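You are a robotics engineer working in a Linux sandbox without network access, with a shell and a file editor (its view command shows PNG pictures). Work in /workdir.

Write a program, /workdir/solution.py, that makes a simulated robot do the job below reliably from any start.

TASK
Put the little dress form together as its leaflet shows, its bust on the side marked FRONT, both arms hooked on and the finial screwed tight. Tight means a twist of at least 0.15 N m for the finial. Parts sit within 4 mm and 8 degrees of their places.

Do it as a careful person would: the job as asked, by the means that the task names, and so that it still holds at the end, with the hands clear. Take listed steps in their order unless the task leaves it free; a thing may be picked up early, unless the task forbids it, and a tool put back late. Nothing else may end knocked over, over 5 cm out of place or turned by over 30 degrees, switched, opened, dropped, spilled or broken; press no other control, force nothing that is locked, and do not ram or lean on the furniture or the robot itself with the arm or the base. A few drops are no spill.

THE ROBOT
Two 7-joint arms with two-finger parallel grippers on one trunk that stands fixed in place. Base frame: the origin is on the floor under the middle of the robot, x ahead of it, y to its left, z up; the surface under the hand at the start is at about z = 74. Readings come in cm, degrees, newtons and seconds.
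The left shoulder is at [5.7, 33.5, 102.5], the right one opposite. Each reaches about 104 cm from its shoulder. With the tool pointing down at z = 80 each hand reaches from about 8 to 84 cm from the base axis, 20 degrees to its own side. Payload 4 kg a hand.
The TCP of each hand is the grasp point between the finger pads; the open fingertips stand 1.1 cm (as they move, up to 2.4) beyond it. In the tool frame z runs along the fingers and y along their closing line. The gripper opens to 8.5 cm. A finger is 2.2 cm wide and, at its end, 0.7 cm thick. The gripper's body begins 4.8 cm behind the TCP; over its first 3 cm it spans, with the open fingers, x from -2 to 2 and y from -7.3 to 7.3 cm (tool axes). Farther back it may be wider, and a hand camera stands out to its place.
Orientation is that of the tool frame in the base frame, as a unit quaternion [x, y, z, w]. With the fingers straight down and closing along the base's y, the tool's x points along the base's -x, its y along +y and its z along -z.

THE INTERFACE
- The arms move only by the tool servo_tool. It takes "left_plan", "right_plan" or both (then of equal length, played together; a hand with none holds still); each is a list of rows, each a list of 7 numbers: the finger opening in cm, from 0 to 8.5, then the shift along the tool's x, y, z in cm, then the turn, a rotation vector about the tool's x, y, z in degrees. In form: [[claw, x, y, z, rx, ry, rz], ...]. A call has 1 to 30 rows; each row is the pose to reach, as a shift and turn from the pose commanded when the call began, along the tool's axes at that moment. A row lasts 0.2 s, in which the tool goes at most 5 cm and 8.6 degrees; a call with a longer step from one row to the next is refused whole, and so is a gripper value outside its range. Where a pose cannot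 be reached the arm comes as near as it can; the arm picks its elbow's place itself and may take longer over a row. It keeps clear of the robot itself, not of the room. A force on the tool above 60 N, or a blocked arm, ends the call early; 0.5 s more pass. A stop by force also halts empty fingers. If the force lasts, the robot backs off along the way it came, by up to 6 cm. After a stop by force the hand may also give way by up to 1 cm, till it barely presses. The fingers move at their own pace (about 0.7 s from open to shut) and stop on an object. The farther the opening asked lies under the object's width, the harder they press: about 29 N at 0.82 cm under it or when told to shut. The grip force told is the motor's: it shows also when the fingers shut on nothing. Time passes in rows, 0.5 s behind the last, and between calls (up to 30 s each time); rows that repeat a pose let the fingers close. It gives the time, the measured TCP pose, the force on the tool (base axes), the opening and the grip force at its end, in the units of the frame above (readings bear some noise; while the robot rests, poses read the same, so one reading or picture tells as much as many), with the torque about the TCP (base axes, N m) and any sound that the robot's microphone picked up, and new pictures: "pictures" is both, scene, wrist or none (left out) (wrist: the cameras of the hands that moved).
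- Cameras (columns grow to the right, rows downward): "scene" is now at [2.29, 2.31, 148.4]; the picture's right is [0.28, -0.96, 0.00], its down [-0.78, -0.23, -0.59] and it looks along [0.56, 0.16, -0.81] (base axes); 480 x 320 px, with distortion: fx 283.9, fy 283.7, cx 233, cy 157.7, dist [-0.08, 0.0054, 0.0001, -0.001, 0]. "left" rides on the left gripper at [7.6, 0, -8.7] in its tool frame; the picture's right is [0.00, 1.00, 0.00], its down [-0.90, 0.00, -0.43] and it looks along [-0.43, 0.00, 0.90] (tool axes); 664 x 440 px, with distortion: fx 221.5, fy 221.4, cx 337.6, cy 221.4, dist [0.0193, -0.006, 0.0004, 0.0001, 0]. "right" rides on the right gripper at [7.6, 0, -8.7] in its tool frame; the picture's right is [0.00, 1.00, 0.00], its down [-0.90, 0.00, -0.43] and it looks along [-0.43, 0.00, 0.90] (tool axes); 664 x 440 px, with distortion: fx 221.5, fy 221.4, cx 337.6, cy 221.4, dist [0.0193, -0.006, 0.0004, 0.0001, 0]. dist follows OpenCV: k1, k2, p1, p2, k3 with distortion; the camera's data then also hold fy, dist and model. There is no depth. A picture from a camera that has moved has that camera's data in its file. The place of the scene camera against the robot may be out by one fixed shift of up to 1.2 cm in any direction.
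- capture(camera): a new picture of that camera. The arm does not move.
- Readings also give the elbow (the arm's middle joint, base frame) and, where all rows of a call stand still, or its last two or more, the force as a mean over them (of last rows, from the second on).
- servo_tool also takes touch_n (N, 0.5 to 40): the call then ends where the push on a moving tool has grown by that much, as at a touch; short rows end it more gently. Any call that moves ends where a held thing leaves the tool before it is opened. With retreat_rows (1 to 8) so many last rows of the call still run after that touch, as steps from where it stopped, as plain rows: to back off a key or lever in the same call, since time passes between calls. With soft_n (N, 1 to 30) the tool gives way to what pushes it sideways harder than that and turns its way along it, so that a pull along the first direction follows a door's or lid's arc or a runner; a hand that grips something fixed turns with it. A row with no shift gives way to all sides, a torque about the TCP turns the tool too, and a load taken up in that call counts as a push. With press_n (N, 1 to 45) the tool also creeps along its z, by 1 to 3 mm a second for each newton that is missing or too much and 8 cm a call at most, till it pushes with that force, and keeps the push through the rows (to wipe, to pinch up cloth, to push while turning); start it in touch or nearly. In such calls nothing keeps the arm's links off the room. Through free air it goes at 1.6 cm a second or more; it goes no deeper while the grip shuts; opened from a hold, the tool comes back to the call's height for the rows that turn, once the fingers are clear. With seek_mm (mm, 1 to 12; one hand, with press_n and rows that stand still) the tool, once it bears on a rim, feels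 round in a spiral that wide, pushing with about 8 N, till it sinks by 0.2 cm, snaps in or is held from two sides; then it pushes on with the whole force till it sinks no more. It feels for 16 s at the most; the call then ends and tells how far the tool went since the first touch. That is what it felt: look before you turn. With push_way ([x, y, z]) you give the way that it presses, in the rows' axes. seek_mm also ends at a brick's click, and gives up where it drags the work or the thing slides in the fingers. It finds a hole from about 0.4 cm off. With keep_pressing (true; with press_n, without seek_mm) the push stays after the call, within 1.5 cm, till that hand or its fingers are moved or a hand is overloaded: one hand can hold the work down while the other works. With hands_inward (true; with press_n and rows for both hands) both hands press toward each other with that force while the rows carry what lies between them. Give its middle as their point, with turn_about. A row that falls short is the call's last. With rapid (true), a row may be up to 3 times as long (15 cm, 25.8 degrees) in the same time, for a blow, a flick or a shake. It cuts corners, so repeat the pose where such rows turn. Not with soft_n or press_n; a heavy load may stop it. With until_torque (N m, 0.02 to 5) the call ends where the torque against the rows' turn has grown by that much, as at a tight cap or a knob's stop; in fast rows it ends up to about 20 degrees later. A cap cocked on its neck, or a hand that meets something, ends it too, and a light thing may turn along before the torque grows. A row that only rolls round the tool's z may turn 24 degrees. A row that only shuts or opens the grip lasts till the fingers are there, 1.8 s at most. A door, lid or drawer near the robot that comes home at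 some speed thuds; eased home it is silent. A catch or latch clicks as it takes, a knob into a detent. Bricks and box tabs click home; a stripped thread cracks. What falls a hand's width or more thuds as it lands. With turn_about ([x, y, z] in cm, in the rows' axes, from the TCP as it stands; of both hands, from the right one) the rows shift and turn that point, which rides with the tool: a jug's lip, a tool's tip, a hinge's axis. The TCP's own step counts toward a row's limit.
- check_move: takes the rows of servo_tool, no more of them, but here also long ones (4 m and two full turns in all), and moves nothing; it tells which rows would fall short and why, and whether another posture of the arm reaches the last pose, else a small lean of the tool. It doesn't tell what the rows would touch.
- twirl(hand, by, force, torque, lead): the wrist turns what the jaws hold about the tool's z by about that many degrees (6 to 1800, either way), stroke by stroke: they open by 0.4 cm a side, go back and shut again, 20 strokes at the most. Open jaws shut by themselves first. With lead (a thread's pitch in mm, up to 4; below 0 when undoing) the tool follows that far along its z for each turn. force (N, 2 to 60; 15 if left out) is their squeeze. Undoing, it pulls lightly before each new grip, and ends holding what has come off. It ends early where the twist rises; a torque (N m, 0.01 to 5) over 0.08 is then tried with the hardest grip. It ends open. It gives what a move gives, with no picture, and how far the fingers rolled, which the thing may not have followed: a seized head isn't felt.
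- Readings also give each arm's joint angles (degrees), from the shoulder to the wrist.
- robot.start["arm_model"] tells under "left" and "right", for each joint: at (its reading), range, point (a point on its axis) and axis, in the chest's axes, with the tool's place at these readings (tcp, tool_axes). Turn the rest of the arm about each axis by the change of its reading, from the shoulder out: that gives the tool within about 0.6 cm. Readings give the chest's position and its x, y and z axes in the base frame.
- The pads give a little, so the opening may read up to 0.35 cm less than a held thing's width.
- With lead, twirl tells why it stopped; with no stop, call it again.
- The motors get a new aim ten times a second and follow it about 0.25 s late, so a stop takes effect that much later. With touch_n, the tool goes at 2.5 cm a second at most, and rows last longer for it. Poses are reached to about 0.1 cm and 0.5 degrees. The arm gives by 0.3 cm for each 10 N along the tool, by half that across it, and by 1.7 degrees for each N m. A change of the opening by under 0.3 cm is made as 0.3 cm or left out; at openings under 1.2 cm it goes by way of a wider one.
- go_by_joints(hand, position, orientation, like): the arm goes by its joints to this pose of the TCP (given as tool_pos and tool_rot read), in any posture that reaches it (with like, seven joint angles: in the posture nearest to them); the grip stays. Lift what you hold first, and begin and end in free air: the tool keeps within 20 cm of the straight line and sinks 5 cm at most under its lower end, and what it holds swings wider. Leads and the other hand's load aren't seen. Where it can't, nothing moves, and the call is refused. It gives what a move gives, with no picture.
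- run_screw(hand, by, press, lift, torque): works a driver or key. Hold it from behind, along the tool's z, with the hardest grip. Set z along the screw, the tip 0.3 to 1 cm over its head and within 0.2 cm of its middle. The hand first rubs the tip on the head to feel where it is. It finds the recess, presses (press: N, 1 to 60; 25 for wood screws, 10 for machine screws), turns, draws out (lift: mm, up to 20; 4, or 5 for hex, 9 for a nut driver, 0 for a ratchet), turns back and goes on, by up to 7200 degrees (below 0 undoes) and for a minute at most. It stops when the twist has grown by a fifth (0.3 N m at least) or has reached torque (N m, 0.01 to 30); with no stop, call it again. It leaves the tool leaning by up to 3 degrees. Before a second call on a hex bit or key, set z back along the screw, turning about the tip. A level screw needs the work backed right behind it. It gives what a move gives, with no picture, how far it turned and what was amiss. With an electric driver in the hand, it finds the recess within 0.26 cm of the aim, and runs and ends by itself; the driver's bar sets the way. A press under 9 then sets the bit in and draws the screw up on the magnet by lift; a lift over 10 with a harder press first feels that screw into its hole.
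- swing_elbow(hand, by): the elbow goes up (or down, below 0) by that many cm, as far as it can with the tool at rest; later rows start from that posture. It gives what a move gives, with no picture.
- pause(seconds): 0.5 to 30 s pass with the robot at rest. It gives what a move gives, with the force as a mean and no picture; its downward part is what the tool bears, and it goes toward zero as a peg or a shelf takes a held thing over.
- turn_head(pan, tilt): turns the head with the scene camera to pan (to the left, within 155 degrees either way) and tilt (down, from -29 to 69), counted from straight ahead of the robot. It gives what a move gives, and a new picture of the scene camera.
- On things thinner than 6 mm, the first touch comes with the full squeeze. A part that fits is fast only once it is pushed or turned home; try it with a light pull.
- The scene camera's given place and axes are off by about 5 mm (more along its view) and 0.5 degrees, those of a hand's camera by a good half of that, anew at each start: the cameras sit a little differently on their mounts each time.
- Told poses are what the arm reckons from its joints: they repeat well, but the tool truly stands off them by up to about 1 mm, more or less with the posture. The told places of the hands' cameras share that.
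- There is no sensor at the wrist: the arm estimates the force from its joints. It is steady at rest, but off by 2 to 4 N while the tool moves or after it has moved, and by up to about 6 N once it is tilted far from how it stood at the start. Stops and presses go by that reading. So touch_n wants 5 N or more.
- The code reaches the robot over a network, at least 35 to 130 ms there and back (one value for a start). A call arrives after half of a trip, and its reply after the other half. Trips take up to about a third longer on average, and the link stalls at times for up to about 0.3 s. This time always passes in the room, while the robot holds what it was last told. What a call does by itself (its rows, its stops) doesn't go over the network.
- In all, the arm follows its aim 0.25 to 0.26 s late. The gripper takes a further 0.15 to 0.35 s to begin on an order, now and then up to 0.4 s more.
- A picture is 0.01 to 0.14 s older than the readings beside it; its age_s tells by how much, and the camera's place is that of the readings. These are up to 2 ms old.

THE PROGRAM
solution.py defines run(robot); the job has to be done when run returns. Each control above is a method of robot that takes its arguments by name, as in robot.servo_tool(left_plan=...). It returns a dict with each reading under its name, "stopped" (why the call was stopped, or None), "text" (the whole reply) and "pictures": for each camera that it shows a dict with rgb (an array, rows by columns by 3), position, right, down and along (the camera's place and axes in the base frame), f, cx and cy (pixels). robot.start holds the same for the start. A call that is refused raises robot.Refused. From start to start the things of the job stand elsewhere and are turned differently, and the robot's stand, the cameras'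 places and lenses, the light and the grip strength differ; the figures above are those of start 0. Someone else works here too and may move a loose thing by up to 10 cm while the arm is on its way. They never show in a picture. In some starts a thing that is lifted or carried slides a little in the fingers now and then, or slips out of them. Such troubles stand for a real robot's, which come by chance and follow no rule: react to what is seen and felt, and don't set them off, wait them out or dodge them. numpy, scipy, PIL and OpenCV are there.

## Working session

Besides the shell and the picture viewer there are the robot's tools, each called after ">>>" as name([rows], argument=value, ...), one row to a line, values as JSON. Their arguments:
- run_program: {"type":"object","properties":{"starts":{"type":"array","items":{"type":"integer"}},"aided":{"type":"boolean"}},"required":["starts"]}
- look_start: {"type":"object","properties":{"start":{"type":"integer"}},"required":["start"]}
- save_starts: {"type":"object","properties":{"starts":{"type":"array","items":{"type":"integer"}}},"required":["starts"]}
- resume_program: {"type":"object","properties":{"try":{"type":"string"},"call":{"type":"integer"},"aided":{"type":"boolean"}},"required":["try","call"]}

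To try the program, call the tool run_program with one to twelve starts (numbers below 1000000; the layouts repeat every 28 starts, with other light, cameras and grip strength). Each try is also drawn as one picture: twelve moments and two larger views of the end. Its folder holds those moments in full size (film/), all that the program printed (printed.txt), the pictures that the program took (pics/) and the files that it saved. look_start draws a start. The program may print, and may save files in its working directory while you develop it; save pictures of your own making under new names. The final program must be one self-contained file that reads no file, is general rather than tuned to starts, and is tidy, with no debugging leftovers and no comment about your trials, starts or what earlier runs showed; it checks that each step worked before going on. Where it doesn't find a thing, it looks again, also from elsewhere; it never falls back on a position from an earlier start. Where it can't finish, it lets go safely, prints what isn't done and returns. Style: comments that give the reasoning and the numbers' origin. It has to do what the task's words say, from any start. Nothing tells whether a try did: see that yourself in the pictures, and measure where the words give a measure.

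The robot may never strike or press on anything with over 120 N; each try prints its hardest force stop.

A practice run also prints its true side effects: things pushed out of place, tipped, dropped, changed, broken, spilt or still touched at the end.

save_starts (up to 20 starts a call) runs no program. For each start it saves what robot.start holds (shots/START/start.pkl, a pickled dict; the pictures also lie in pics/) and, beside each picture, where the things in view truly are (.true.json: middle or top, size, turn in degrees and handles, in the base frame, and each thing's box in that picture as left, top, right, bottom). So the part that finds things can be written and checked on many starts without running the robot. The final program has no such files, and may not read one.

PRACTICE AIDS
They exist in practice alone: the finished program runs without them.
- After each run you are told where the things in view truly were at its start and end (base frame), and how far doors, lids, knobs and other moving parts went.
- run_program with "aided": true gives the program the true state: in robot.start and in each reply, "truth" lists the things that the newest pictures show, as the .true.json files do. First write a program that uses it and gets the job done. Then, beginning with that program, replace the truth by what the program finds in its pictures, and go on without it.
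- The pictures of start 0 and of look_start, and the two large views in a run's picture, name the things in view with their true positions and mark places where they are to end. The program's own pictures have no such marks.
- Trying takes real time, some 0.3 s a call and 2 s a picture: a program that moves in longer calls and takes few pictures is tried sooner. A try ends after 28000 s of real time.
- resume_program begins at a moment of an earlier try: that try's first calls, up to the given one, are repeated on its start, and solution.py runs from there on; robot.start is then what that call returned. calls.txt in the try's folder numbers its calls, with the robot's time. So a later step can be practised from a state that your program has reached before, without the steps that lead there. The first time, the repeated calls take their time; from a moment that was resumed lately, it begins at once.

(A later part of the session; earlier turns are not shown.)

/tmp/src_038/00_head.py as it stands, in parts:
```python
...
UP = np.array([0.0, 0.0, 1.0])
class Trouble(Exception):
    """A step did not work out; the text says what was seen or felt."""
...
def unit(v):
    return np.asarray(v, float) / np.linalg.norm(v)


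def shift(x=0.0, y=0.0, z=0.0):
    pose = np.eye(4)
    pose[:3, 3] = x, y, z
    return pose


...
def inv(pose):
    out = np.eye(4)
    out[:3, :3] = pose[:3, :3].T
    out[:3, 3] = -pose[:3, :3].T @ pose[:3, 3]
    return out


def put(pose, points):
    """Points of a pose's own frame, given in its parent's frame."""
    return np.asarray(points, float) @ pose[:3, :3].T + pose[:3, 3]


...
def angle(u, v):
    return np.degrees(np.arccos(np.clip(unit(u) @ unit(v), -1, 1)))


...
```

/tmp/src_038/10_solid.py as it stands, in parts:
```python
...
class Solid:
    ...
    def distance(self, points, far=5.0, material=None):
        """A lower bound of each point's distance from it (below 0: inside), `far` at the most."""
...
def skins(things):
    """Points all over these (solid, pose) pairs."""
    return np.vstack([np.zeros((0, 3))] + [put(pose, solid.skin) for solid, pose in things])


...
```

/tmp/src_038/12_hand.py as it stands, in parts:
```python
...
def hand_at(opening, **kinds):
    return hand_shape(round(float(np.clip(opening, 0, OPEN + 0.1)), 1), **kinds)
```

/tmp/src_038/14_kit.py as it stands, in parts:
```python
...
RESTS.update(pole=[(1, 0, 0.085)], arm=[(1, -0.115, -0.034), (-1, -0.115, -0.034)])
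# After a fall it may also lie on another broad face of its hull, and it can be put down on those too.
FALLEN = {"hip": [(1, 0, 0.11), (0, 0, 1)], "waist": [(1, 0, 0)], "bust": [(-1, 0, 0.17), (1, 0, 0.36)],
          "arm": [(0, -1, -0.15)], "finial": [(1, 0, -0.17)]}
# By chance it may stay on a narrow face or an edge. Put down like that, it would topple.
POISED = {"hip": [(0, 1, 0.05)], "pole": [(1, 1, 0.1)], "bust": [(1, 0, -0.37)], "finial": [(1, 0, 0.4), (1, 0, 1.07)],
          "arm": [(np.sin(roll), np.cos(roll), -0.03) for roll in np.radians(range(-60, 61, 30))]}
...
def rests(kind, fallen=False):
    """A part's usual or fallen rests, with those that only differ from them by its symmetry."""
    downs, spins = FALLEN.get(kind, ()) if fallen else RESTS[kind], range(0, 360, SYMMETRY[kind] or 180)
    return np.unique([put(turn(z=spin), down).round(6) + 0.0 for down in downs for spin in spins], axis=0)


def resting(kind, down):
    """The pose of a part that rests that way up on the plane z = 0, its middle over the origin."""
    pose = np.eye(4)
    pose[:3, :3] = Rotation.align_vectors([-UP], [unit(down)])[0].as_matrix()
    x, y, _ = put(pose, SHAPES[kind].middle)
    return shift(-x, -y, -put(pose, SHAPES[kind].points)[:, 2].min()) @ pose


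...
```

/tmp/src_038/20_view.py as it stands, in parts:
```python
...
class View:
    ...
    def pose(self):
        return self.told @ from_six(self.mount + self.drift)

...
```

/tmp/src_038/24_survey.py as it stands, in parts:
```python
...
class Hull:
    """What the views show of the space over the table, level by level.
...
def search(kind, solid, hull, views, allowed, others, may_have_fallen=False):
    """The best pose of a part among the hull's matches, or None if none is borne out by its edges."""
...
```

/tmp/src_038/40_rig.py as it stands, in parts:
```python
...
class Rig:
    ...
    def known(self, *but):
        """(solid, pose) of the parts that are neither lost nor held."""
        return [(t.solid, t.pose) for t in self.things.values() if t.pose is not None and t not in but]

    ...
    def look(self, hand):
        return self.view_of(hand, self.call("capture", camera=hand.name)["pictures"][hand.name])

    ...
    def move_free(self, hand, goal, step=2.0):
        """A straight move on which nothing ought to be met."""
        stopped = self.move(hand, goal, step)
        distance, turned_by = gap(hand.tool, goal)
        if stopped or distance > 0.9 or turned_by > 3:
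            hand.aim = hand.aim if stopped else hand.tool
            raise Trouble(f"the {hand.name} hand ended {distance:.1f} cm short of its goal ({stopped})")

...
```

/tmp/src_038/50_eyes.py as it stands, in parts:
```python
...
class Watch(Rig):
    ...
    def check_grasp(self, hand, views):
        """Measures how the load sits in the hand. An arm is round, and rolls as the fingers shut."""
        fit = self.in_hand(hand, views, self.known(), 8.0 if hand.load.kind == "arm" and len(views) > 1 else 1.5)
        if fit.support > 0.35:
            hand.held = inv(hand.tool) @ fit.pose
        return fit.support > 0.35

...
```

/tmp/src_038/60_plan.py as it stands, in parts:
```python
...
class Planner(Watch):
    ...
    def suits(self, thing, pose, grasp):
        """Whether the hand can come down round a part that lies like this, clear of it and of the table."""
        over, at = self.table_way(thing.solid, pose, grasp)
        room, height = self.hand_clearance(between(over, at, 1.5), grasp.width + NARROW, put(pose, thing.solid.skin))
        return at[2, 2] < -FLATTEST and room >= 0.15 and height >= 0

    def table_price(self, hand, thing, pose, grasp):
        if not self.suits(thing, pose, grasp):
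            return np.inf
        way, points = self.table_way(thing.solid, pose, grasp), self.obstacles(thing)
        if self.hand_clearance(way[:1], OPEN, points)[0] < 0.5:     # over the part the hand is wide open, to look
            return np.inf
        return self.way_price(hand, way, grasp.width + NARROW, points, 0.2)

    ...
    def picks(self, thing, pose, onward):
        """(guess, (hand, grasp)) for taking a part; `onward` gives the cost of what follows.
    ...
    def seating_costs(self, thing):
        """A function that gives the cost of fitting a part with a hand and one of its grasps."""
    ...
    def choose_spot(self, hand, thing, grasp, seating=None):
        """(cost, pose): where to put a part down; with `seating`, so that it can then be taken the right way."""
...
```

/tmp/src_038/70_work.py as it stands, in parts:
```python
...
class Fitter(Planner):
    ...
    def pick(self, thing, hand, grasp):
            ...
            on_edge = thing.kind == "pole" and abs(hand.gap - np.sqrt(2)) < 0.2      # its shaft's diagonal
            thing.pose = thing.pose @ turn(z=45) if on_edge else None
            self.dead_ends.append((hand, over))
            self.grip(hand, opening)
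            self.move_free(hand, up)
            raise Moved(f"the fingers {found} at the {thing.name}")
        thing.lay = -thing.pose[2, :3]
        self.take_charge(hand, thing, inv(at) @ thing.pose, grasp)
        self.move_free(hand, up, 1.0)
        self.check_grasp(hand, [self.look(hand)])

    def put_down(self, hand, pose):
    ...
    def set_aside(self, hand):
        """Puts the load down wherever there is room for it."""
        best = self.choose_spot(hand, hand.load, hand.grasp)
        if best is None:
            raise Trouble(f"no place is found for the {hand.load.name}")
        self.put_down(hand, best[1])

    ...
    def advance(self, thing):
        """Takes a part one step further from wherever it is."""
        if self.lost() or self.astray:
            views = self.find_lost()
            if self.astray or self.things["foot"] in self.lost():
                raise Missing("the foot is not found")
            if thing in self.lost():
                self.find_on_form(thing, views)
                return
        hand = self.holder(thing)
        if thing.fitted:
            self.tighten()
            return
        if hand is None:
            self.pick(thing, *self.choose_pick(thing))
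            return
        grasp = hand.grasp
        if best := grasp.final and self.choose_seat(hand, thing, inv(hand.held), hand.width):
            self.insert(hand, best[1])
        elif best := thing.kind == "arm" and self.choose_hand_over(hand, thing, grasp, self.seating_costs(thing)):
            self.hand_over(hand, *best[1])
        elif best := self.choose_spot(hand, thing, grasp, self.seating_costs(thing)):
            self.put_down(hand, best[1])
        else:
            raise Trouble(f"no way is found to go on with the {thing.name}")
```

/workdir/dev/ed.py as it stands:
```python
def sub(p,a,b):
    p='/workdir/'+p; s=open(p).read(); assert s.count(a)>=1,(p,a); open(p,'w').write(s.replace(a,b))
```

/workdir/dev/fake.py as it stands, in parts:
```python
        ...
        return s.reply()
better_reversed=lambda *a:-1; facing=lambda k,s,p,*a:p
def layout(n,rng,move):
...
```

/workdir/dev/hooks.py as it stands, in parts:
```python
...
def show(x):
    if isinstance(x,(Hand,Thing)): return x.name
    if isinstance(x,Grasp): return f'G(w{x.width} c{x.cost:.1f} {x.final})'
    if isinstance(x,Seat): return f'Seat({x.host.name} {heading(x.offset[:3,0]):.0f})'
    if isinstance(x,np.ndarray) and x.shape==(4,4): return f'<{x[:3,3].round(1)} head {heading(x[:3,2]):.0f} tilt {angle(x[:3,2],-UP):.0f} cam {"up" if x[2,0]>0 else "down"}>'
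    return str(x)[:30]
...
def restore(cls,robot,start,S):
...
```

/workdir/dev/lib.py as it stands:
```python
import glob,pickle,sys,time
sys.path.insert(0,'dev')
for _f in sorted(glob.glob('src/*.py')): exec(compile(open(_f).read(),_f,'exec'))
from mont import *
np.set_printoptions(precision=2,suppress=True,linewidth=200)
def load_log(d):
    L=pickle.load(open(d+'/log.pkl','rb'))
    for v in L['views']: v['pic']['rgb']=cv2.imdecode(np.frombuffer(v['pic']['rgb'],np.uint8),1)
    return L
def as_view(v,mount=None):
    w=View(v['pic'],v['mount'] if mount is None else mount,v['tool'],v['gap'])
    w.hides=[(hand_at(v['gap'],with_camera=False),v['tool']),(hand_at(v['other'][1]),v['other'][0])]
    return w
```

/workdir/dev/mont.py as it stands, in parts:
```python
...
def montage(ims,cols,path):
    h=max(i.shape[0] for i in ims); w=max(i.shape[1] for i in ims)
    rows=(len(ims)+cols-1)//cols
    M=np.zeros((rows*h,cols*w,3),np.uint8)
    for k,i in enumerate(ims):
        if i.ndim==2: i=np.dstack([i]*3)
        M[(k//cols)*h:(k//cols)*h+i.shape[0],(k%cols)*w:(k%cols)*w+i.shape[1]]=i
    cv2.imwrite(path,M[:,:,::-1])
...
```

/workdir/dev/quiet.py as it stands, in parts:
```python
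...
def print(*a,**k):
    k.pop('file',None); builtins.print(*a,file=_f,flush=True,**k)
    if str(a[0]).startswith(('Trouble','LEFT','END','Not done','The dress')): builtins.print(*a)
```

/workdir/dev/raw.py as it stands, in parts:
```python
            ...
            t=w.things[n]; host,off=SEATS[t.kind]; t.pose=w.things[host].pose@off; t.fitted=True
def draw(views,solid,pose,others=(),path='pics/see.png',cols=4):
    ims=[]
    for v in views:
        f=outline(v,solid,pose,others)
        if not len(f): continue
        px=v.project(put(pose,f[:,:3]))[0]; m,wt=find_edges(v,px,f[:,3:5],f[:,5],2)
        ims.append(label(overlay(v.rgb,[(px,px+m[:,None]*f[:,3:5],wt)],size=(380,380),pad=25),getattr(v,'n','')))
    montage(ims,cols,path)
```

```bash
cd /workdir; cat > /tmp/g.py <<'P'
import pickle,sys
L=pickle.load(open(f'runs/{sys.argv[1]}/log.pkl','rb')); last=None
for k,v in enumerate(L['views']):
    t=v['truth'].get(sys.argv[2]); t=t and [(x['centre'],x['yaw'],x['tilt']) for x in t]
    if t!=last: print(k,v['call'],t); last=t
P
python3 /tmp/g.py 038_start298 foot; sed -n 125,175p runs/038_start298/dev.txt | cut -c1-200; ls runs/038_start292; grep -n -v "go_to\|park" runs/038_start292/dev.txt | awk '/hip has slipped/{f=1} f' | cut -c1-230 | head -50
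```

```text
0 0 [([63.5, -5.0, 75.3], -90.0, 0)]
61 273 [([63.8, -6.2, 76.7], -91.0, 15)]
62 282 [([58.8, -7.3, 75.3], -141.0, 0)]
  [190|v45] host waist: sup 0.83/93 ch [ 0.01  0.    0.    0.01  0.01 -0.14] [63.55 -5.05 86.97] tilt 0.0 yaw 0.8 | err [ 0.05 -0.05  0.07] true yaw 91.0 tilt 0
[190 t=447 cpu=266] park left
== state 193: bust
[193 t=454 cpu=266] pick bust right G(w2.65 c0.0 True)
[194 t=455 cpu=267] go_to right <[ 72.4 -19.8  88.7] head -99 tilt 15 cam down>
  [199|v46] recheck bust: sup 0.77/187 ch [ 0.02 -0.04  0.    0.    0.   -0.11] [ 72.62 -19.94  78.03] tilt 0.0 yaw -9.0 | err [ 0.02 -0.04  0.03] true yaw 81.0 tilt 0
  [205|v47] in hand bust: sup 0.74/213 ch [-0.02 -0.01 -0.09  0.17 -0.1   0.27] [ 72.63 -19.91  82.91] tilt 0.2 yaw -8.9 | err [ 0.03 -0.01  0.01] true yaw 81.0 tilt 0
== state 205: bust
[205 t=478 cpu=267] insert right Seat(pole 0)
[205 t=478 cpu=267] go_to right <[ 63.5  -5.1 110.3] head 90 tilt 15 cam down>
   DROP bust from [ 71.45 -16.74  90.3 ]
  [207] TEXT heard: thud
Trouble: the bust has slipped out of the right hand.
== state 210: bust
[210 t=487 cpu=268] find_lost
[210 t=487 cpu=268] park left [[ 16.1  69.6  -5.4   1.1  11.
[211 t=489 cpu=268] park left
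[212 t=490 cpu=268] park right
[216 t=498 cpu=269] go_to left <[ 41.  36. 105.] head 90 tilt 0 cam down>
[219 t=500 cpu=269] go_to left <[ 58.  43. 103.] head 0 tilt 25 cam up>
[222 t=507 cpu=269] go_to left <[ 57.  22. 101.] head 0 tilt 30 cam up>
[225 t=512 cpu=270] go_to left <[43. 24. 99.] head 180 tilt 0 cam down>
[228 t=516 cpu=270] park left
[230 t=520 cpu=270] go_to right <[ 41. -36. 105.] head -90 tilt 0 cam down>
[233 t=527 cpu=271] go_to right <[ 58. -43. 103.] head 0 tilt 25 cam up>
[236 t=533 cpu=271] go_to right <[ 57. -22. 101.] head 0 tilt 30 cam up>
[239 t=538 cpu=271] go_to right <[ 43. -24.  99.] head -180 tilt 0 cam down>
[242 t=542 cpu=272] park right
[244 t=575 cpu=317] go_to right <[ 66.4 -11.7  92.3] head 75 tilt 25 cam down>
[248 t=584 cpu=317] go_to right <[ 66.4 -19.7  90.3] head 0 tilt 25 cam down>
[253 t=601 cpu=318] go_to right <[ 58.4 -15.7  92.3] head -75 tilt 15 cam down>
[256 t=607 cpu=318] go_to right <[ 66.4 -19.7  90.3] head -180 tilt 0 cam down>
[260 t=615 cpu=319] park right
   FOUND bust [ 66.46 -11.4   76.92] tilt 80.2 yaw 99.2 | err [ 0.06  0.1  -0.28] true yaw 35.0 tilt 81 [ 0.98  0.09 -0.17]
[262 t=619 cpu=368] pick bust right G(w6.85 c2.0 False)
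[263 t=650 cpu=368] go_to right <[ 68.  -13.6  84.2] head 112 tilt 20 cam up>
  [267|v60] recheck bust: sup 0.65/164 ch [ 0.04 -0.02 -0.02 -1.42 -2.84 -0.97] [ 66.46 -11.36  76.9 ] tilt 77.4 yaw 98.6 | err [ 0.06  0.14 -0.3 ] true yaw 35.0 tilt 81
  [267|v60] recheck finial: sup 0.00/0 ch [0. 0. 0. 0. 0. 0.] [ 65.6  -28.77  75.43] tilt 0.0 yaw -0.0 | err [0.   0.03 0.03] true yaw 83.0 tilt 0
  [273|v61] in hand bust: sup 0.59/242 ch [  0.19   0.02   0.19   0.71 -22.27  -0.07] [ 66.66 -11.45  82.9 ] tilt 99.9 yaw -20.3 | err [ 0.16 -0.05 -0.4 ] true yaw 38.0 tilt 103
== state 273: bust
[273 t=671 cpu=371] put_down right <[42.2 10.2 77.9] head -60 tilt 70 cam down>
[273 t=671 cpu=371] go_to right <[42.9  9.  84.3] head -61 tilt 12 cam up>
  [278] servo_tool stopped: stopped in row 12 (right hand): the force on the tool changed by as much as was asked; the commanded pose now lies on the row's line, as far along as the tool got {'left': 
  [282|v62] recheck bust: sup 0.12/172 ch [-0.09 -0.   -0.    0.52 -0.4   1.36] [43.97  7.11 76.34] tilt 109.4 yaw 119.9 | err [ 0.47 -0.59 -0.06] true yaw -148.0 tilt 103
  [282|v62] recheck arm 1: sup 0.00/0 ch [0. 0. 0. 0. 0. 0.] [ 50.52 -14.85  74.83] tilt 88.0 yaw -120.8 | err [-0.08 -0.05  0.13] true yaw -104.0 tilt 88
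Trouble: no longer seen in place: bust.
== state 282: bust
[282 t=700 cpu=373] find_lost
[282 t=700 cpu=373] park left [[  43.8   50.5  -22.2   71.7 
[282 t=700 cpu=373] park left
[282 t=700 cpu=373] park right
calls.txt
dev.txt
film
film.png
log.pkl
pics
printed.txt
solution.py
130:Trouble: the hip has slipped out of the left hand.
131:== state 223: hip
132:[223 t=558 cpu=330] find_lost
151:   FOUND hip [62.99 16.13 76.29] tilt 180.0 yaw -101.6 | err [-0.01  0.03 -0.01] true yaw -12.0 tilt 180 [0. 0. 1.]
152:[271 t=684 cpu=404] pick hip left G(w5.319687551609198 c0.0 False)
154:  [276|v58] recheck hip: sup 0.94/120 ch [-0.   -0.02 -0.01  0.    0.   -0.16] [62.99 16.11 76.28] tilt 180.0 yaw -101.8 | err [-0.01  0.01 -0.02] true yaw -12.0 tilt 180
155:  [276|v58] recheck cap: sup 0.00/23 ch [ 0.  0. -0. -0. -0. -0.] [60.88 13.81 74.44] tilt 0.0 yaw -0.0 | err [ 1.98  2.81 -0.06] true yaw -132.0 tilt 0
156:Trouble: no longer seen in place: cap.
157:== state 276: hip
158:[276 t=726 cpu=404] find_lost
172:   FOUND cap [58.92 11.02 74.5 ] tilt 0.0 yaw 0.0 | err [ 0.02  0.02 -0.  ] true yaw -132.0 tilt 0 [ 0. -0. -1.]
173:[308 t=777 cpu=413] pick hip left G(w5.314317655256518 c0.0 False)
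175:  [313|v67] recheck hip: sup 0.95/120 ch [ 0.04  0.03 -0.    0.    0.    0.16] [63.03 16.14 76.28] tilt 180.0 yaw -101.6 | err [ 0.03  0.04 -0.02] true yaw -12.0 tilt 180
176:  [319|v68] in hand hip: sup 0.77/142 ch [-0.05 -0.    0.03 -0.28 -0.    0.3 ] [63.03 16.16 82.1 ] tilt 179.7 yaw -102.0 | err [ 0.03 -0.04  0.  ] true yaw -12.0 tilt 180
177:== state 319: hip
178:Trouble: no way is found to go on with the hip.
179:== state 319: hip
180:Trouble: no way is found to go on with the hip.
181:== state 319: hip
182:Trouble: no way is found to go on with the hip.
183:[319 t=808 cpu=414] put_down left <[44.  14.  78.6] head 90 tilt 0 cam down>
185:  [326|v69] recheck hip: sup 0.97/120 ch [ 0.01  0.01 -0.01  0.    0.   -0.25] [44.05 13.96 76.29] tilt 180.0 yaw -90.2 | err [ 0.05 -0.04 -0.01] true yaw -1.0 tilt 180
186:== state 326: hip
187:[326 t=823 cpu=419] pick hip left G(w5.27995106461656 c0.0 False)
189:  [330|v70] recheck hip: sup 0.97/120 ch [-0.01 -0.02 -0.    0.    0.   -0.35] [44.04 13.94 76.29] tilt 180.0 yaw -90.6 | err [ 0.04 -0.06 -0.01] true yaw -1.0 tilt 180
190:  [336|v71] in hand hip: sup 0.80/143 ch [-0.03  0.    0.15 -0.23 -0.49 -0.16] [44.06 13.97 81.94] tilt 179.2 yaw -90.7 | err [ 0.06 -0.03 -0.06] true yaw -1.0 tilt 180
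191:== state 336: hip
192:Trouble: no way is found to go on with the hip.
193:== state 336: hip
194:Trouble: no way is found to go on with the hip.
195:== state 336: hip
196:Trouble: no way is found to go on with the hip.
197:[336 t=843 cpu=420] put_down left <[44.  14.  78.6] head 90 tilt 0 cam down>
199:  [343|v72] recheck hip: sup 0.95/120 ch [ 0.01 -0.03 -0.    0.    0.    0.29] [44.01 13.9  76.3 ] tilt 180.0 yaw -89.7 | err [ 0.01 -0.   -0.  ] true yaw 0.0 tilt 180
200:== state 343: hip
201:[343 t=857 cpu=424] pick hip left G(w5.27993429835827 c0.0 False)
203:  [347|v73] recheck hip: sup 0.97/120 ch [ 0.04  0.01 -0.    0.    0.    0.23] [44.06 13.91 76.29] tilt 180.0 yaw -89.5 | err [ 0.06  0.01 -0.01] true yaw 0.0 tilt 180
204:  [353|v74] in hand hip: sup 0.81/144 ch [ 0.02  0.01  0.15 -0.35 -0.68  0.2 ] [44.04 13.91 81.94] tilt 179.3 yaw -89.7 | err [ 0.04  0.01 -0.06] true yaw 0.0 tilt 180
205:== state 353: hip
206:Trouble: no way is found to go on with the hip.
207:== state 353: hip
208:Trouble: no way is found to go on with the hip.
209:== state 353: hip
210:Trouble: no way is found to go on with the hip.
211:[353 t=875 cpu=426] put_down left <[44.  14.  78.6] head 90 tilt 0 cam down>
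213:  [360|v75] recheck hip: sup 0.95/120 ch [ 0.02 -0.03 -0.01  0.    0.    0.03] [43.99 13.94 76.3 ] tilt 180.0 yaw -90.0 | err [-0.01 -0.06 -0.  ] true yaw 0.0 tilt 180
214:LEFT ['hip', 'waist', 'bust', 'arm 1', 'arm 2', 'cap', 'finial']
218:END t 894.0 cpu 426.094009395
219:== end state 362
```

```bash
cd /workdir; grep -v "go_to\|park" /tmp/mc3_hip1_0.txt | head -30 | cut -c1-200; cat > /tmp/h.py <<'P'
import sys; sys.argv=sys.argv[:1]
exec(open('dev/fake.py').read())
L=pickle.load(open('runs/038_start292/log.pkl','rb'))
w=restore(Fitter,None,L['start'],L['states'][326]); th=w.things['hip']; seating=w.seating_costs(th)
for guess,(h,g) in sorted(w.picks(th,th.pose,lambda *a:0),key=lambda c:c[0])[:60]:
    pr=w.table_price(h,th,th.pose,g)
    us=[d for d in rests('hip',True) if w.suits(th,shift(51,0,74)@resting('hip',d),g)]
    print(round(guess,1),h.name,show(g),show(th.pose@g.tool),w.suits(th,th.pose,g),pr,us, pr<np.inf and w.choose_spot(h,th,g,seating) is not None)
P
python3 /tmp/h.py
```

```text
== state 2: hip
[2 t=9 cpu=12] pick hip right G(w7.9 c4.0 False)
== state 11: hip
[11 t=30 cpu=13] put_down right <[46.  12.9 76.8] head 150 tilt 84 cam down>
== state 20: hip
[20 t=61 cpu=16] pick hip right G(w7.9 c4.0 False)
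== state 31: hip
[31 t=85 cpu=18] put_down right <[44.  0. 74.] head 0 tilt 180 cam down>
== state 38: hip
[38 t=108 cpu=18] pick hip left G(w5.3 c0.0 True)
== state 50: hip
[50 t=142 cpu=18] insert left Seat(pole 180)
4.0 right G(w7.9 c4.0 False) <[44.  13.4 75.3] head 90 tilt 60 cam up> True inf [array([-1.  ,  0.  ,  0.11]), array([0., 0., 1.])] False
4.0 right G(w7.9 c4.0 False) <[44.  13.4 75.3] head 90 tilt 60 cam down> False inf [array([-1.  ,  0.  ,  0.11])] False
4.0 right G(w5.3 c4.0 False) <[44.2 14.  77.7] head -0 tilt 50 cam up> True 0.0 [array([0., 0., 1.])] False
4.0 right G(w5.3 c4.0 False) <[44.2 14.  77.7] head -0 tilt 50 cam down> True 0.0 [array([0., 0., 1.])] False
4.0 right G(w5.3 c4.0 False) <[44.4 14.  77.9] head -0 tilt 35 cam up> True 0.0 [array([0., 0., 1.])] False
4.0 right G(w5.3 c4.0 False) <[44.4 14.  77.9] head -0 tilt 35 cam down> True 0.0 [array([0., 0., 1.])] False
4.0 right G(w5.3 c4.0 False) <[41.8 14.  77.7] head -0 tilt 50 cam up> True 0.0 [array([0., 0., 1.])] False
4.0 right G(w5.3 c4.0 False) <[41.8 14.  77.7] head -0 tilt 50 cam down> True 0.0 [array([0., 0., 1.])] False
4.0 right G(w5.3 c4.0 False) <[42.  14.  77.9] head -0 tilt 35 cam up> True 0.0 [array([0., 0., 1.])] False
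4.0 right G(w5.3 c4.0 False) <[42.  14.  77.9] head -0 tilt 35 cam down> True 0.0 [array([0., 0., 1.])] False
4.0 left G(w7.9 c4.0 False) <[44.  14.6 75.3] head -90 tilt 60 cam down> False inf [array([1.  , 0.  , 0.11])] False
4.0 left G(w7.9 c4.0 False) <[44.  14.6 75.3] head -90 tilt 60 cam up> True inf [array([0., 0., 1.]), array([1.  , 0.  , 0.11])] False
5.4 left G(w5.3 c4.0 False) <[43.7 14.  77.9] head 180 tilt 35 cam down> True 0.0 [array([0., 0., 1.])] False
5.4 left G(w5.3 c4.0 False) <[43.7 14.  77.9] head 180 tilt 35 cam up> True 0.0 [array([0., 0., 1.])] False
5.4 left G(w5.3 c4.0 False) <[46.1 14.  77.9] head 180 tilt 35 cam down> True 0.0 [array([0., 0., 1.])] False
5.4 left G(w5.3 c4.0 False) <[46.1 14.  77.9] head 180 tilt 35 cam up> True 0.0 [array([0., 0., 1.])] False
5.5 left G(w7.9 c4.0 False) <[44.  13.4 75.3] head 90 tilt 60 cam up> True inf [array([-1.  ,  0.  ,  0.11]), array([0., 0., 1.])] False
5.5 left G(w7.9 c4.0 False) <[44.  13.4 75.3] head 90 tilt 60 cam down> False inf [array([-1.  ,  0.  ,  0.11])] False
6.7 left G(w5.3 c4.0 False) <[43.9 14.  77.7] head 180 tilt 50 cam down> True 0.9093815101377587 [array([0., 0., 1.])] False
6.7 left G(w5.3 c4.0 False) <[43.9 14.  77.7] head 180 tilt 50 cam up> True 0.0 [array([0., 0., 1.])] False
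6.8 left G(w5.3 c4.0 False) <[46.3 14.  77.7] head 180 tilt 50 cam down> True 0.9470873028738579 [array([0., 0., 1.])] False
6.8 left G(w5.3 c4.0 False) <[46.3 14.  77.7] head 180 tilt 50 cam up> True 0.0 [array([0., 0., 1.])] False
```

```bash
cd /workdir; cat > /tmp/h.py <<'P'
import sys; sys.argv=sys.argv[:1]
exec(open('dev/fake.py').read())
L=pickle.load(open('runs/038_start298/log.pkl','rb'))
w=restore(Fitter,None,L['start'],L['states'][262] if 262 in L['states'] else L['states'][210]); th=w.things['bust']
p=[f for f in L['fits'] if f['view']==60 and f['name']=='bust'][0]['pose']
for n in ('foot','pole','hip','waist'):
    t=w.things[n]; pts=put(t.pose,t.solid.skin)
    print(n,[th.solid.distance(put(inv(shift(z=z)@p),pts)).min().round(1) for z in np.arange(0,7,1.)])
tool=L['views'][61]['tool']; print(show(tool))
for n in ('foot','pole','hip','waist'):
    t=w.things[n]; pts=put(t.pose,t.solid.skin)
    print(n,[hand_at(6.85).distance(put(inv(shift(z=z-6)@tool),pts)).min().round(1) for z in np.arange(0,7,1.)])
LL=load_log('runs/038_start298')
montage([cv2.resize(LL['views'][k]['pic']['rgb'],None,fx=0.9,fy=0.9) for k in (56,57,60,61)],2,'pics/see.png')
P
python3 /tmp/h.py
```

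```text
foot [np.float64(0.1), np.float64(1.0), np.float64(1.7), np.float64(2.4), np.float64(3.2), np.float64(3.9), np.float64(4.7)]
pole [np.float64(1.4), np.float64(1.4), np.float64(1.3), np.float64(1.1), np.float64(0.9), np.float64(1.0), np.float64(1.9)]
hip [np.float64(1.6), np.float64(0.7), np.float64(-0.1), np.float64(-0.5), np.float64(-0.5), np.float64(-0.5), np.float64(-0.5)]
waist [np.float64(5.0), np.float64(5.0), np.float64(3.9), np.float64(3.0), np.float64(2.1), np.float64(1.2), np.float64(0.4)]
<[ 68.  -13.7  84.3] head 109 tilt 23 cam up>
foot [np.float64(2.8), np.float64(3.6), np.float64(5.0), np.float64(5.0), np.float64(5.0), np.float64(5.0), np.float64(5.0)]
pole [np.float64(3.7), np.float64(3.7), np.float64(3.6), np.float64(3.6), np.float64(3.5), np.float64(3.5), np.float64(3.7)]
hip [np.float64(4.0), np.float64(4.3), np.float64(4.0), np.float64(3.9), np.float64(3.9), np.float64(4.1), np.float64(4.3)]
waist [np.float64(2.1), np.float64(2.5), np.float64(3.5), np.float64(4.4), np.float64(5.0), np.float64(5.0), np.float64(5.0)]
```

View /workdir/pics/see.png

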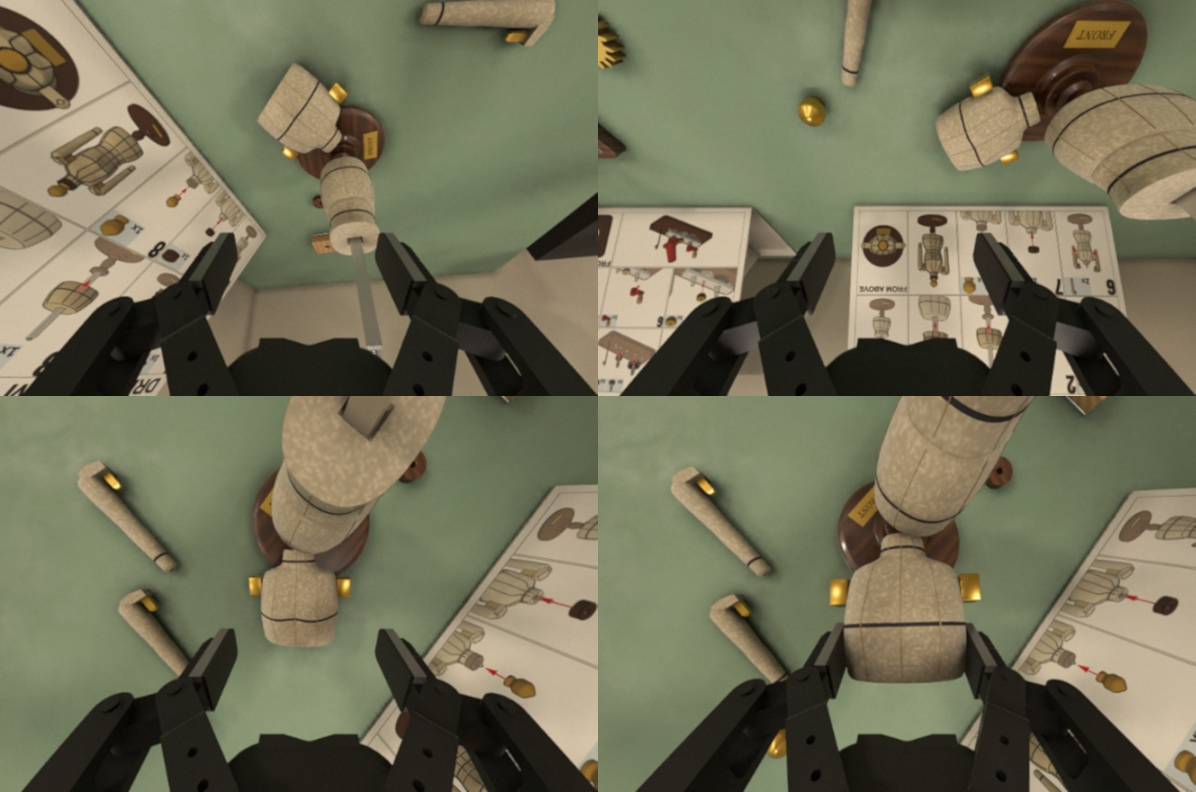

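```bash
cd /workdir; python3 - <<'P'
exec(open('dev/ed.py').read())
sub('src/14_kit.py','''FALLEN = {"hip": [(1, 0, 0.11), (0, 0, 1)], "waist": [(1, 0, 0)], "bust": [(-1, 0, 0.17), (1, 0, 0.36)],
          "arm": [(0, -1, -0.15)], "finial": [(1, 0, -0.17)]}
''','''FALLEN = {"hip": [(1, 0, 0.11), (0, 1, 0.05), (0, 0, 1)], "waist": [(1, 0, 0)], "arm": [(0, -1, -0.15)],
          "bust": [(-1, 0, 0.17), (1, 0, 0.36)], "finial": [(1, 0, -0.17)]}
''')
sub('src/14_kit.py','''POISED = {"hip": [(0, 1, 0.05)], "pole"''','''POISED = {"pole"''')
sub('src/14_kit.py','another broad face of its hull','another face of its hull')
sub('src/70_work.py','''        self.move_free(hand, up, 1.0)
        self.check_grasp(hand, [self.look(hand)])
''','''        self.lift(hand, up)
        self.check_grasp(hand, [self.look(hand)])

    def lift(self, hand, up):
        """Takes the load up from the table. One that reaches under the form's hip is first drawn out."""
        solid, foot, part = hand.load.solid, self.things["foot"], hand.tool @ hand.held
        form = skins((t.solid, t.pose) for t in self.things.values() if t.fitted and t is not foot)
        away = unit((put(part, solid.middle) - foot.middle) * (1, 1, 0))
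        for out in np.arange(0, 6, 1.5):
            rising = (shift(*(out * away + z * UP)) @ part for z in range(2, 14))
            if all(solid.distance(put(inv(pose), form), 3.0).min(initial=5.0) > 0.4 for pose in rising):
                break
        if out:
            low = shift(z=1.0) @ hand.aim
            self.move_free(hand, low, 0.5)
            self.move_free(hand, shift(*(out * away)) @ low, 0.5)
        self.move_free(hand, shift(*(out * away)) @ up, 1.0)
''')
sub('src/70_work.py','''        else:
            raise Trouble(f"no way is found to go on with the {thing.name}")
''','''        else:       # on the table it is seen afresh, and there is more choice
            self.set_aside(hand)
''')
P
grep -n "def skins" -A4 src/*.py; grep -n "def distance" -A18 src/10_solid.py; grep -n -v "go_to\|park" runs/038_start296/dev.txt | awk '/DROP hip/{f=1} f' | cut -c1-230 | head -20; python3 /tmp/g.py 038_start296 hip
```

```text
src/10_solid.py:63:def skins(things):
src/10_solid.py-64-    """Points all over these (solid, pose) pairs."""
src/10_solid.py-65-    return np.vstack([np.zeros((0, 3))] + [put(pose, solid.skin) for solid, pose in things])
src/10_solid.py-66-
src/10_solid.py-67-
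20:    def distance(self, points, far=5.0, material=None):
21-        """A lower bound of each point's distance from it (below 0: inside), `far` at the most."""
22-        out = np.full(len(points), far)
23-        rows = np.flatnonzero(cdist([self.middle], points)[0] < self.radius + far)
24-        points = points[rows]
25-        near = cdist(self.centres, points) < self.radii[:, None] + far
26-        for k in np.flatnonzero(near.any(1)):
27-            if material in (None, self.materials[k]):
28-                d = (self.planes[k][:, :3] @ points[near[k]].T + self.planes[k][:, 3:]).max(0)
29-                out[rows[near[k]]] = np.minimum(out[rows[near[k]]], d)
30-        return out
31-
32-    def hit(self, origin, rays):
33-        """How far along each unit ray it is first met (inf: never), and in which material."""
34-        depth = np.full(len(rays), np.inf)
35-        material = np.full(len(rays), -1)
36-        to = self.centres - origin
37-        near = (to ** 2).sum(1) - (rays @ to.T) ** 2 < self.radii ** 2
38-        for k in np.flatnonzero(near.any(0)):
99:   DROP hip from [51.52 -4.76 87.59]
100:Trouble: the hip has slipped out of the right hand.
101:== state 137: hip
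102:[137 t=326 cpu=246] find_lost
121:   FOUND hip LOST 
122:  [187|v45] on form hip: sup 0.07/621 ch [-0.   -0.02  0.06  0.    0.   -0.32] [68.48 -0.02 83.37] tilt 0.2 yaw 179.7 | err [13.68  3.28  6.17] true yaw 18.0 tilt 18
123:  [187|v45] on form hip: sup 0.07/621 ch [ 0.    0.02  0.06 -0.   -0.   -0.32] [68.48 -0.02 83.37] tilt 0.2 yaw -0.3 | err [13.68  3.28  6.17] true yaw 18.0 tilt 18
124:Trouble: the hip is not found.
125:== state 187: hip
126:[187 t=460 cpu=348] find_lost
145:   FOUND hip LOST 
146:  [234|v57] on form hip: sup 0.05/851 ch [-0.01 -0.03  0.05  0.01  0.    0.12] [68.49 -0.   83.36] tilt 0.2 yaw -179.9 | err [13.69  3.3   6.16] true yaw 18.0 tilt 18
147:  [234|v57] on form hip: sup 0.05/851 ch [ 0.01  0.03  0.05 -0.01 -0.    0.12] [68.49 -0.   83.36] tilt 0.2 yaw 0.1 | err [13.69  3.3   6.16] true yaw 18.0 tilt 18
148:Trouble: the hip is not found.
149:== state 234: hip
150:[234 t=608 cpu=433] find_lost
169:   FOUND hip LOST 
170:  [281|v69] on form hip: sup 0.07/743 ch [-0.02 -0.03  0.12  0.01  0.    0.15] [68.5  -0.01 83.42] tilt 0.2 yaw -179.8 | err [13.7   3.29  6.22] true yaw 18.0 tilt 18
171:  [281|v69] on form hip: sup 0.07/743 ch [ 0.02  0.03  0.12 -0.01 -0.    0.15] [68.5  -0.01 83.42] tilt 0.2 yaw 0.2 | err [13.7   3.29  6.22] true yaw 18.0 tilt 18
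172:Trouble: the hip is not found.
0 0 [([52.2, 3.7, 76.3], 148.0, 0)]
33 132 [([52.3, 3.7, 82.9], 148.0, 0)]
34 146 [([54.8, -3.3, 77.2], 18.0, 18)]
```

```bash
cd /workdir; cat > /tmp/h.py <<'P'
import sys; sys.argv=sys.argv[:1]
exec(open('dev/fake.py').read().split("better_reversed=")[0])
L=load_log('runs/038_start296'); S=L['states'][137]
w=restore(Fitter,None,L['start'],S); th=w.things['hip']
print({n:None if t.pose is None else t.middle for n,t in w.things.items()})
_adj=adjust
def adjust(fits,views,*a,**k):
    _adj(fits,views,*a,**k)
    if fits[0].support>0.3: f=fits[0]; print('   ',put(f.pose,th.solid.middle),'tilt',round(angle(f.pose[:3,2],UP)),'sup',round(f.support,2),f.seen,'low',round(put(f.pose,th.solid.points)[:,2].min(),2))
for rng in (range(34,42),range(34,46)):
    vs=[as_view(L['views'][k]) for k in rng]
    screens=[(t.solid,t.pose) for t in w.things.values() if t.fitted]
    hull=Hull(vs,74.0,screens)
    p=search('hip',th.solid,hull,vs,w.room.cells,w.known(),True); print(p is not None and put(p,th.solid.middle))
montage([cv2.resize(L['views'][k]['pic']['rgb'],None,fx=0.9,fy=0.9) for k in (42,43,44,45)],2,'pics/see.png')
P
python3 /tmp/h.py
```

```text
{'foot': array([68.44, -0.01, 75.32]), 'bust': array([ 79.48, -18.69,  77.92]), 'hip': None, 'waist': array([64.18, 24.77, 75.34]), 'pole': array([68.49, -0.03, 86.37]), 'arm 1': array([52.22, -4.79, 74.75]), 'arm 2': array([ 55.66, -21.77,  74.7 ]), 'finial': array([ 63.01, -30.25,  75.39]), 'cap': array([56.58, 13.35, 74.47])}
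    [54.9  -2.44 76.31] tilt 0 sup 0.38 258 low 74.0
    [54.99 -2.82 76.31] tilt 0 sup 0.3 275 low 74.01
    [54.65 -2.77 76.58] tilt 95 sup 0.42 229 low 73.99
    [54.66 -3.35 77.01] tilt 94 sup 0.5 231 low 74.41
    [54.27 -2.92 76.69] tilt 97 sup 0.37 225 low 74.1
    [55.03 -3.42 76.7 ] tilt 96 sup 0.31 201 low 74.12
    [54.61 -2.89 76.3 ] tilt 180 sup 0.39 215 low 73.99
    [54.61 -2.89 76.3 ] tilt 180 sup 0.39 215 low 73.99
    [54.7  -3.5  76.29] tilt 180 sup 0.32 211 low 73.99
    [54.7  -3.5  76.29] tilt 180 sup 0.32 211 low 73.99
    [54.73 -3.27 77.07] tilt 99 sup 0.48 228 low 74.35
    [54.86 -3.46 76.77] tilt 151 sup 0.49 228 low 73.71
    [54.77 -3.26 77.04] tilt 99 sup 0.47 228 low 74.29
    [54.79 -3.24 77.05] tilt 99 sup 0.49 229 low 74.27
    [54.79 -3.27 76.95] tilt 94 sup 0.52 230 low 74.18
    [54.71 -3.44 77.14] tilt 68 sup 0.47 240 low 73.91
    [54.7  -3.44 77.11] tilt 69 sup 0.51 243 low 73.9
    [54.7  -3.45 77.14] tilt 67 sup 0.47 245 low 73.87
    [54.66 -3.48 77.06] tilt 75 sup 0.48 251 low 73.93
    [54.68 -3.6  77.05] tilt 77 sup 0.42 254 low 73.79
    [54.62 -3.5  77.04] tilt 83 sup 0.44 251 low 74.09
    [54.62 -3.35 77.15] tilt 98 sup 0.47 230 low 74.55
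    [54.66 -2.82 77.07] tilt 72 sup 0.45 230 low 73.79
    [54.7  -2.84 77.31] tilt 67 sup 0.46 232 low 73.86
    [54.69 -2.85 77.03] tilt 74 sup 0.47 229 low 73.74
    [54.73 -2.85 77.08] tilt 74 sup 0.46 231 low 73.73
    [54.68 -2.86 76.89] tilt 80 sup 0.43 231 low 73.78
    [54.7  -2.97 76.83] tilt 97 sup 0.42 228 low 74.14
    [54.71 -3.01 76.98] tilt 105 sup 0.38 242 low 74.27
    [54.76 -2.77 77.02] tilt 118 sup 0.48 206 low 73.95
    [54.8  -2.93 76.96] tilt 107 sup 0.46 236 low 74.07
    [54.76 -3.04 77.07] tilt 105 sup 0.42 241 low 74.19
    [54.73 -2.86 76.75] tilt 88 sup 0.45 237 low 73.96
    [54.58 -2.84 77.34] tilt 66 sup 0.44 240 low 73.99
    [54.77 -3.18 77.17] tilt 17 sup 0.83 269 low 74.06
    [54.64 -2.97 77.44] tilt 43 sup 0.5 221 low 74.02
    [54.77 -3.18 77.17] tilt 17 sup 0.83 267 low 74.03
    [54.94 -2.99 77.34] tilt 31 sup 0.44 259 low 73.39
    [54.78 -3.18 77.17] tilt 18 sup 0.83 269 low 74.01
    [54.78 -3.18 77.18] tilt 18 sup 0.81 267 low 73.98
    [54.77 -3.19 77.17] tilt 17 sup 0.82 272 low 74.03
    [54.76 -3.19 77.18] tilt 17 sup 0.8 272 low 74.06
    [54.77 -3.19 77.17] tilt 17 sup 0.81 271 low 74.06
    [54.32 -3.19 77.33] tilt 38 sup 0.4 264 low 73.22
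    [54.77 -3.19 77.17] tilt 17 sup 0.82 269 low 74.07
    [54.41 -2.92 77.53] tilt 27 sup 0.41 263 low 74.0
[54.78 -3.18 77.17]
    [54.6  -3.41 76.31] tilt 180 sup 0.4 319 low 74.01
    [54.6  -3.41 76.31] tilt 180 sup 0.4 319 low 74.01
    [54.8  -3.49 76.17] tilt 167 sup 0.55 328 low 73.29
    [54.59 -3.44 76.44] tilt 174 sup 0.5 309 low 73.93
    [54.6  -3.44 77.35] tilt 148 sup 0.37 313 low 73.75
    [54.67 -3.49 76.36] tilt 170 sup 0.53 328 low 73.67
    [54.71 -3.5  76.32] tilt 167 sup 0.53 330 low 73.55
    [54.87 -3.52 76.1 ] tilt 164 sup 0.59 330 low 73.13
    [54.89 -3.63 76.16] tilt 160 sup 0.53 333 low 73.12
    [54.94 -3.54 76.04] tilt 162 sup 0.6 332 low 72.96
    [55.06 -3.49 76.27] tilt 141 sup 0.55 327 low 72.52
    [54.95 -3.53 76.02] tilt 161 sup 0.62 331 low 72.9
    [54.81 -3.29 77.03] tilt 145 sup 0.4 326 low 73.34
    [54.8  -3.49 76.17] tilt 167 sup 0.55 328 low 73.29
    [54.59 -3.44 76.44] tilt 174 sup 0.5 309 low 73.93
    [54.6  -3.44 77.35] tilt 148 sup 0.37 313 low 73.75
    [54.67 -3.49 76.36] tilt 170 sup 0.53 328 low 73.67
    [54.71 -3.5  76.32] tilt 167 sup 0.53 330 low 73.55
    [54.87 -3.52 76.1 ] tilt 164 sup 0.59 330 low 73.13
    [54.89 -3.63 76.16] tilt 160 sup 0.53 333 low 73.12
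    [54.94 -3.54 76.04] tilt 162 sup 0.6 332 low 72.96
    [55.06 -3.49 76.27] tilt 141 sup 0.56 326 low 72.52
    [54.95 -3.53 76.02] tilt 161 sup 0.62 331 low 72.9
    [54.81 -3.29 77.03] tilt 145 sup 0.4 326 low 73.34
    [54.52 -3.03 76.94] tilt 94 sup 0.36 325 low 74.09
    [54.6  -2.96 76.7 ] tilt 86 sup 0.37 310 low 73.91
    [54.73 -3.21 77.07] tilt 104 sup 0.34 325 low 74.38
    [54.73 -3.15 77.42] tilt 113 sup 0.35 307 low 74.44
    [54.52 -3.05 77.03] tilt 98 sup 0.36 353 low 74.3
    [54.64 -3.48 77.53] tilt 122 sup 0.3 348 low 74.44
    [54.51 -3.04 76.99] tilt 95 sup 0.35 327 low 74.19
    [54.51 -3.07 76.99] tilt 97 sup 0.34 354 low 74.18
    [54.52 -3.04 76.95] tilt 94 sup 0.35 326 low 74.1
    [54.6  -3.07 77.12] tilt 78 sup 0.3 335 low 73.95
False
```

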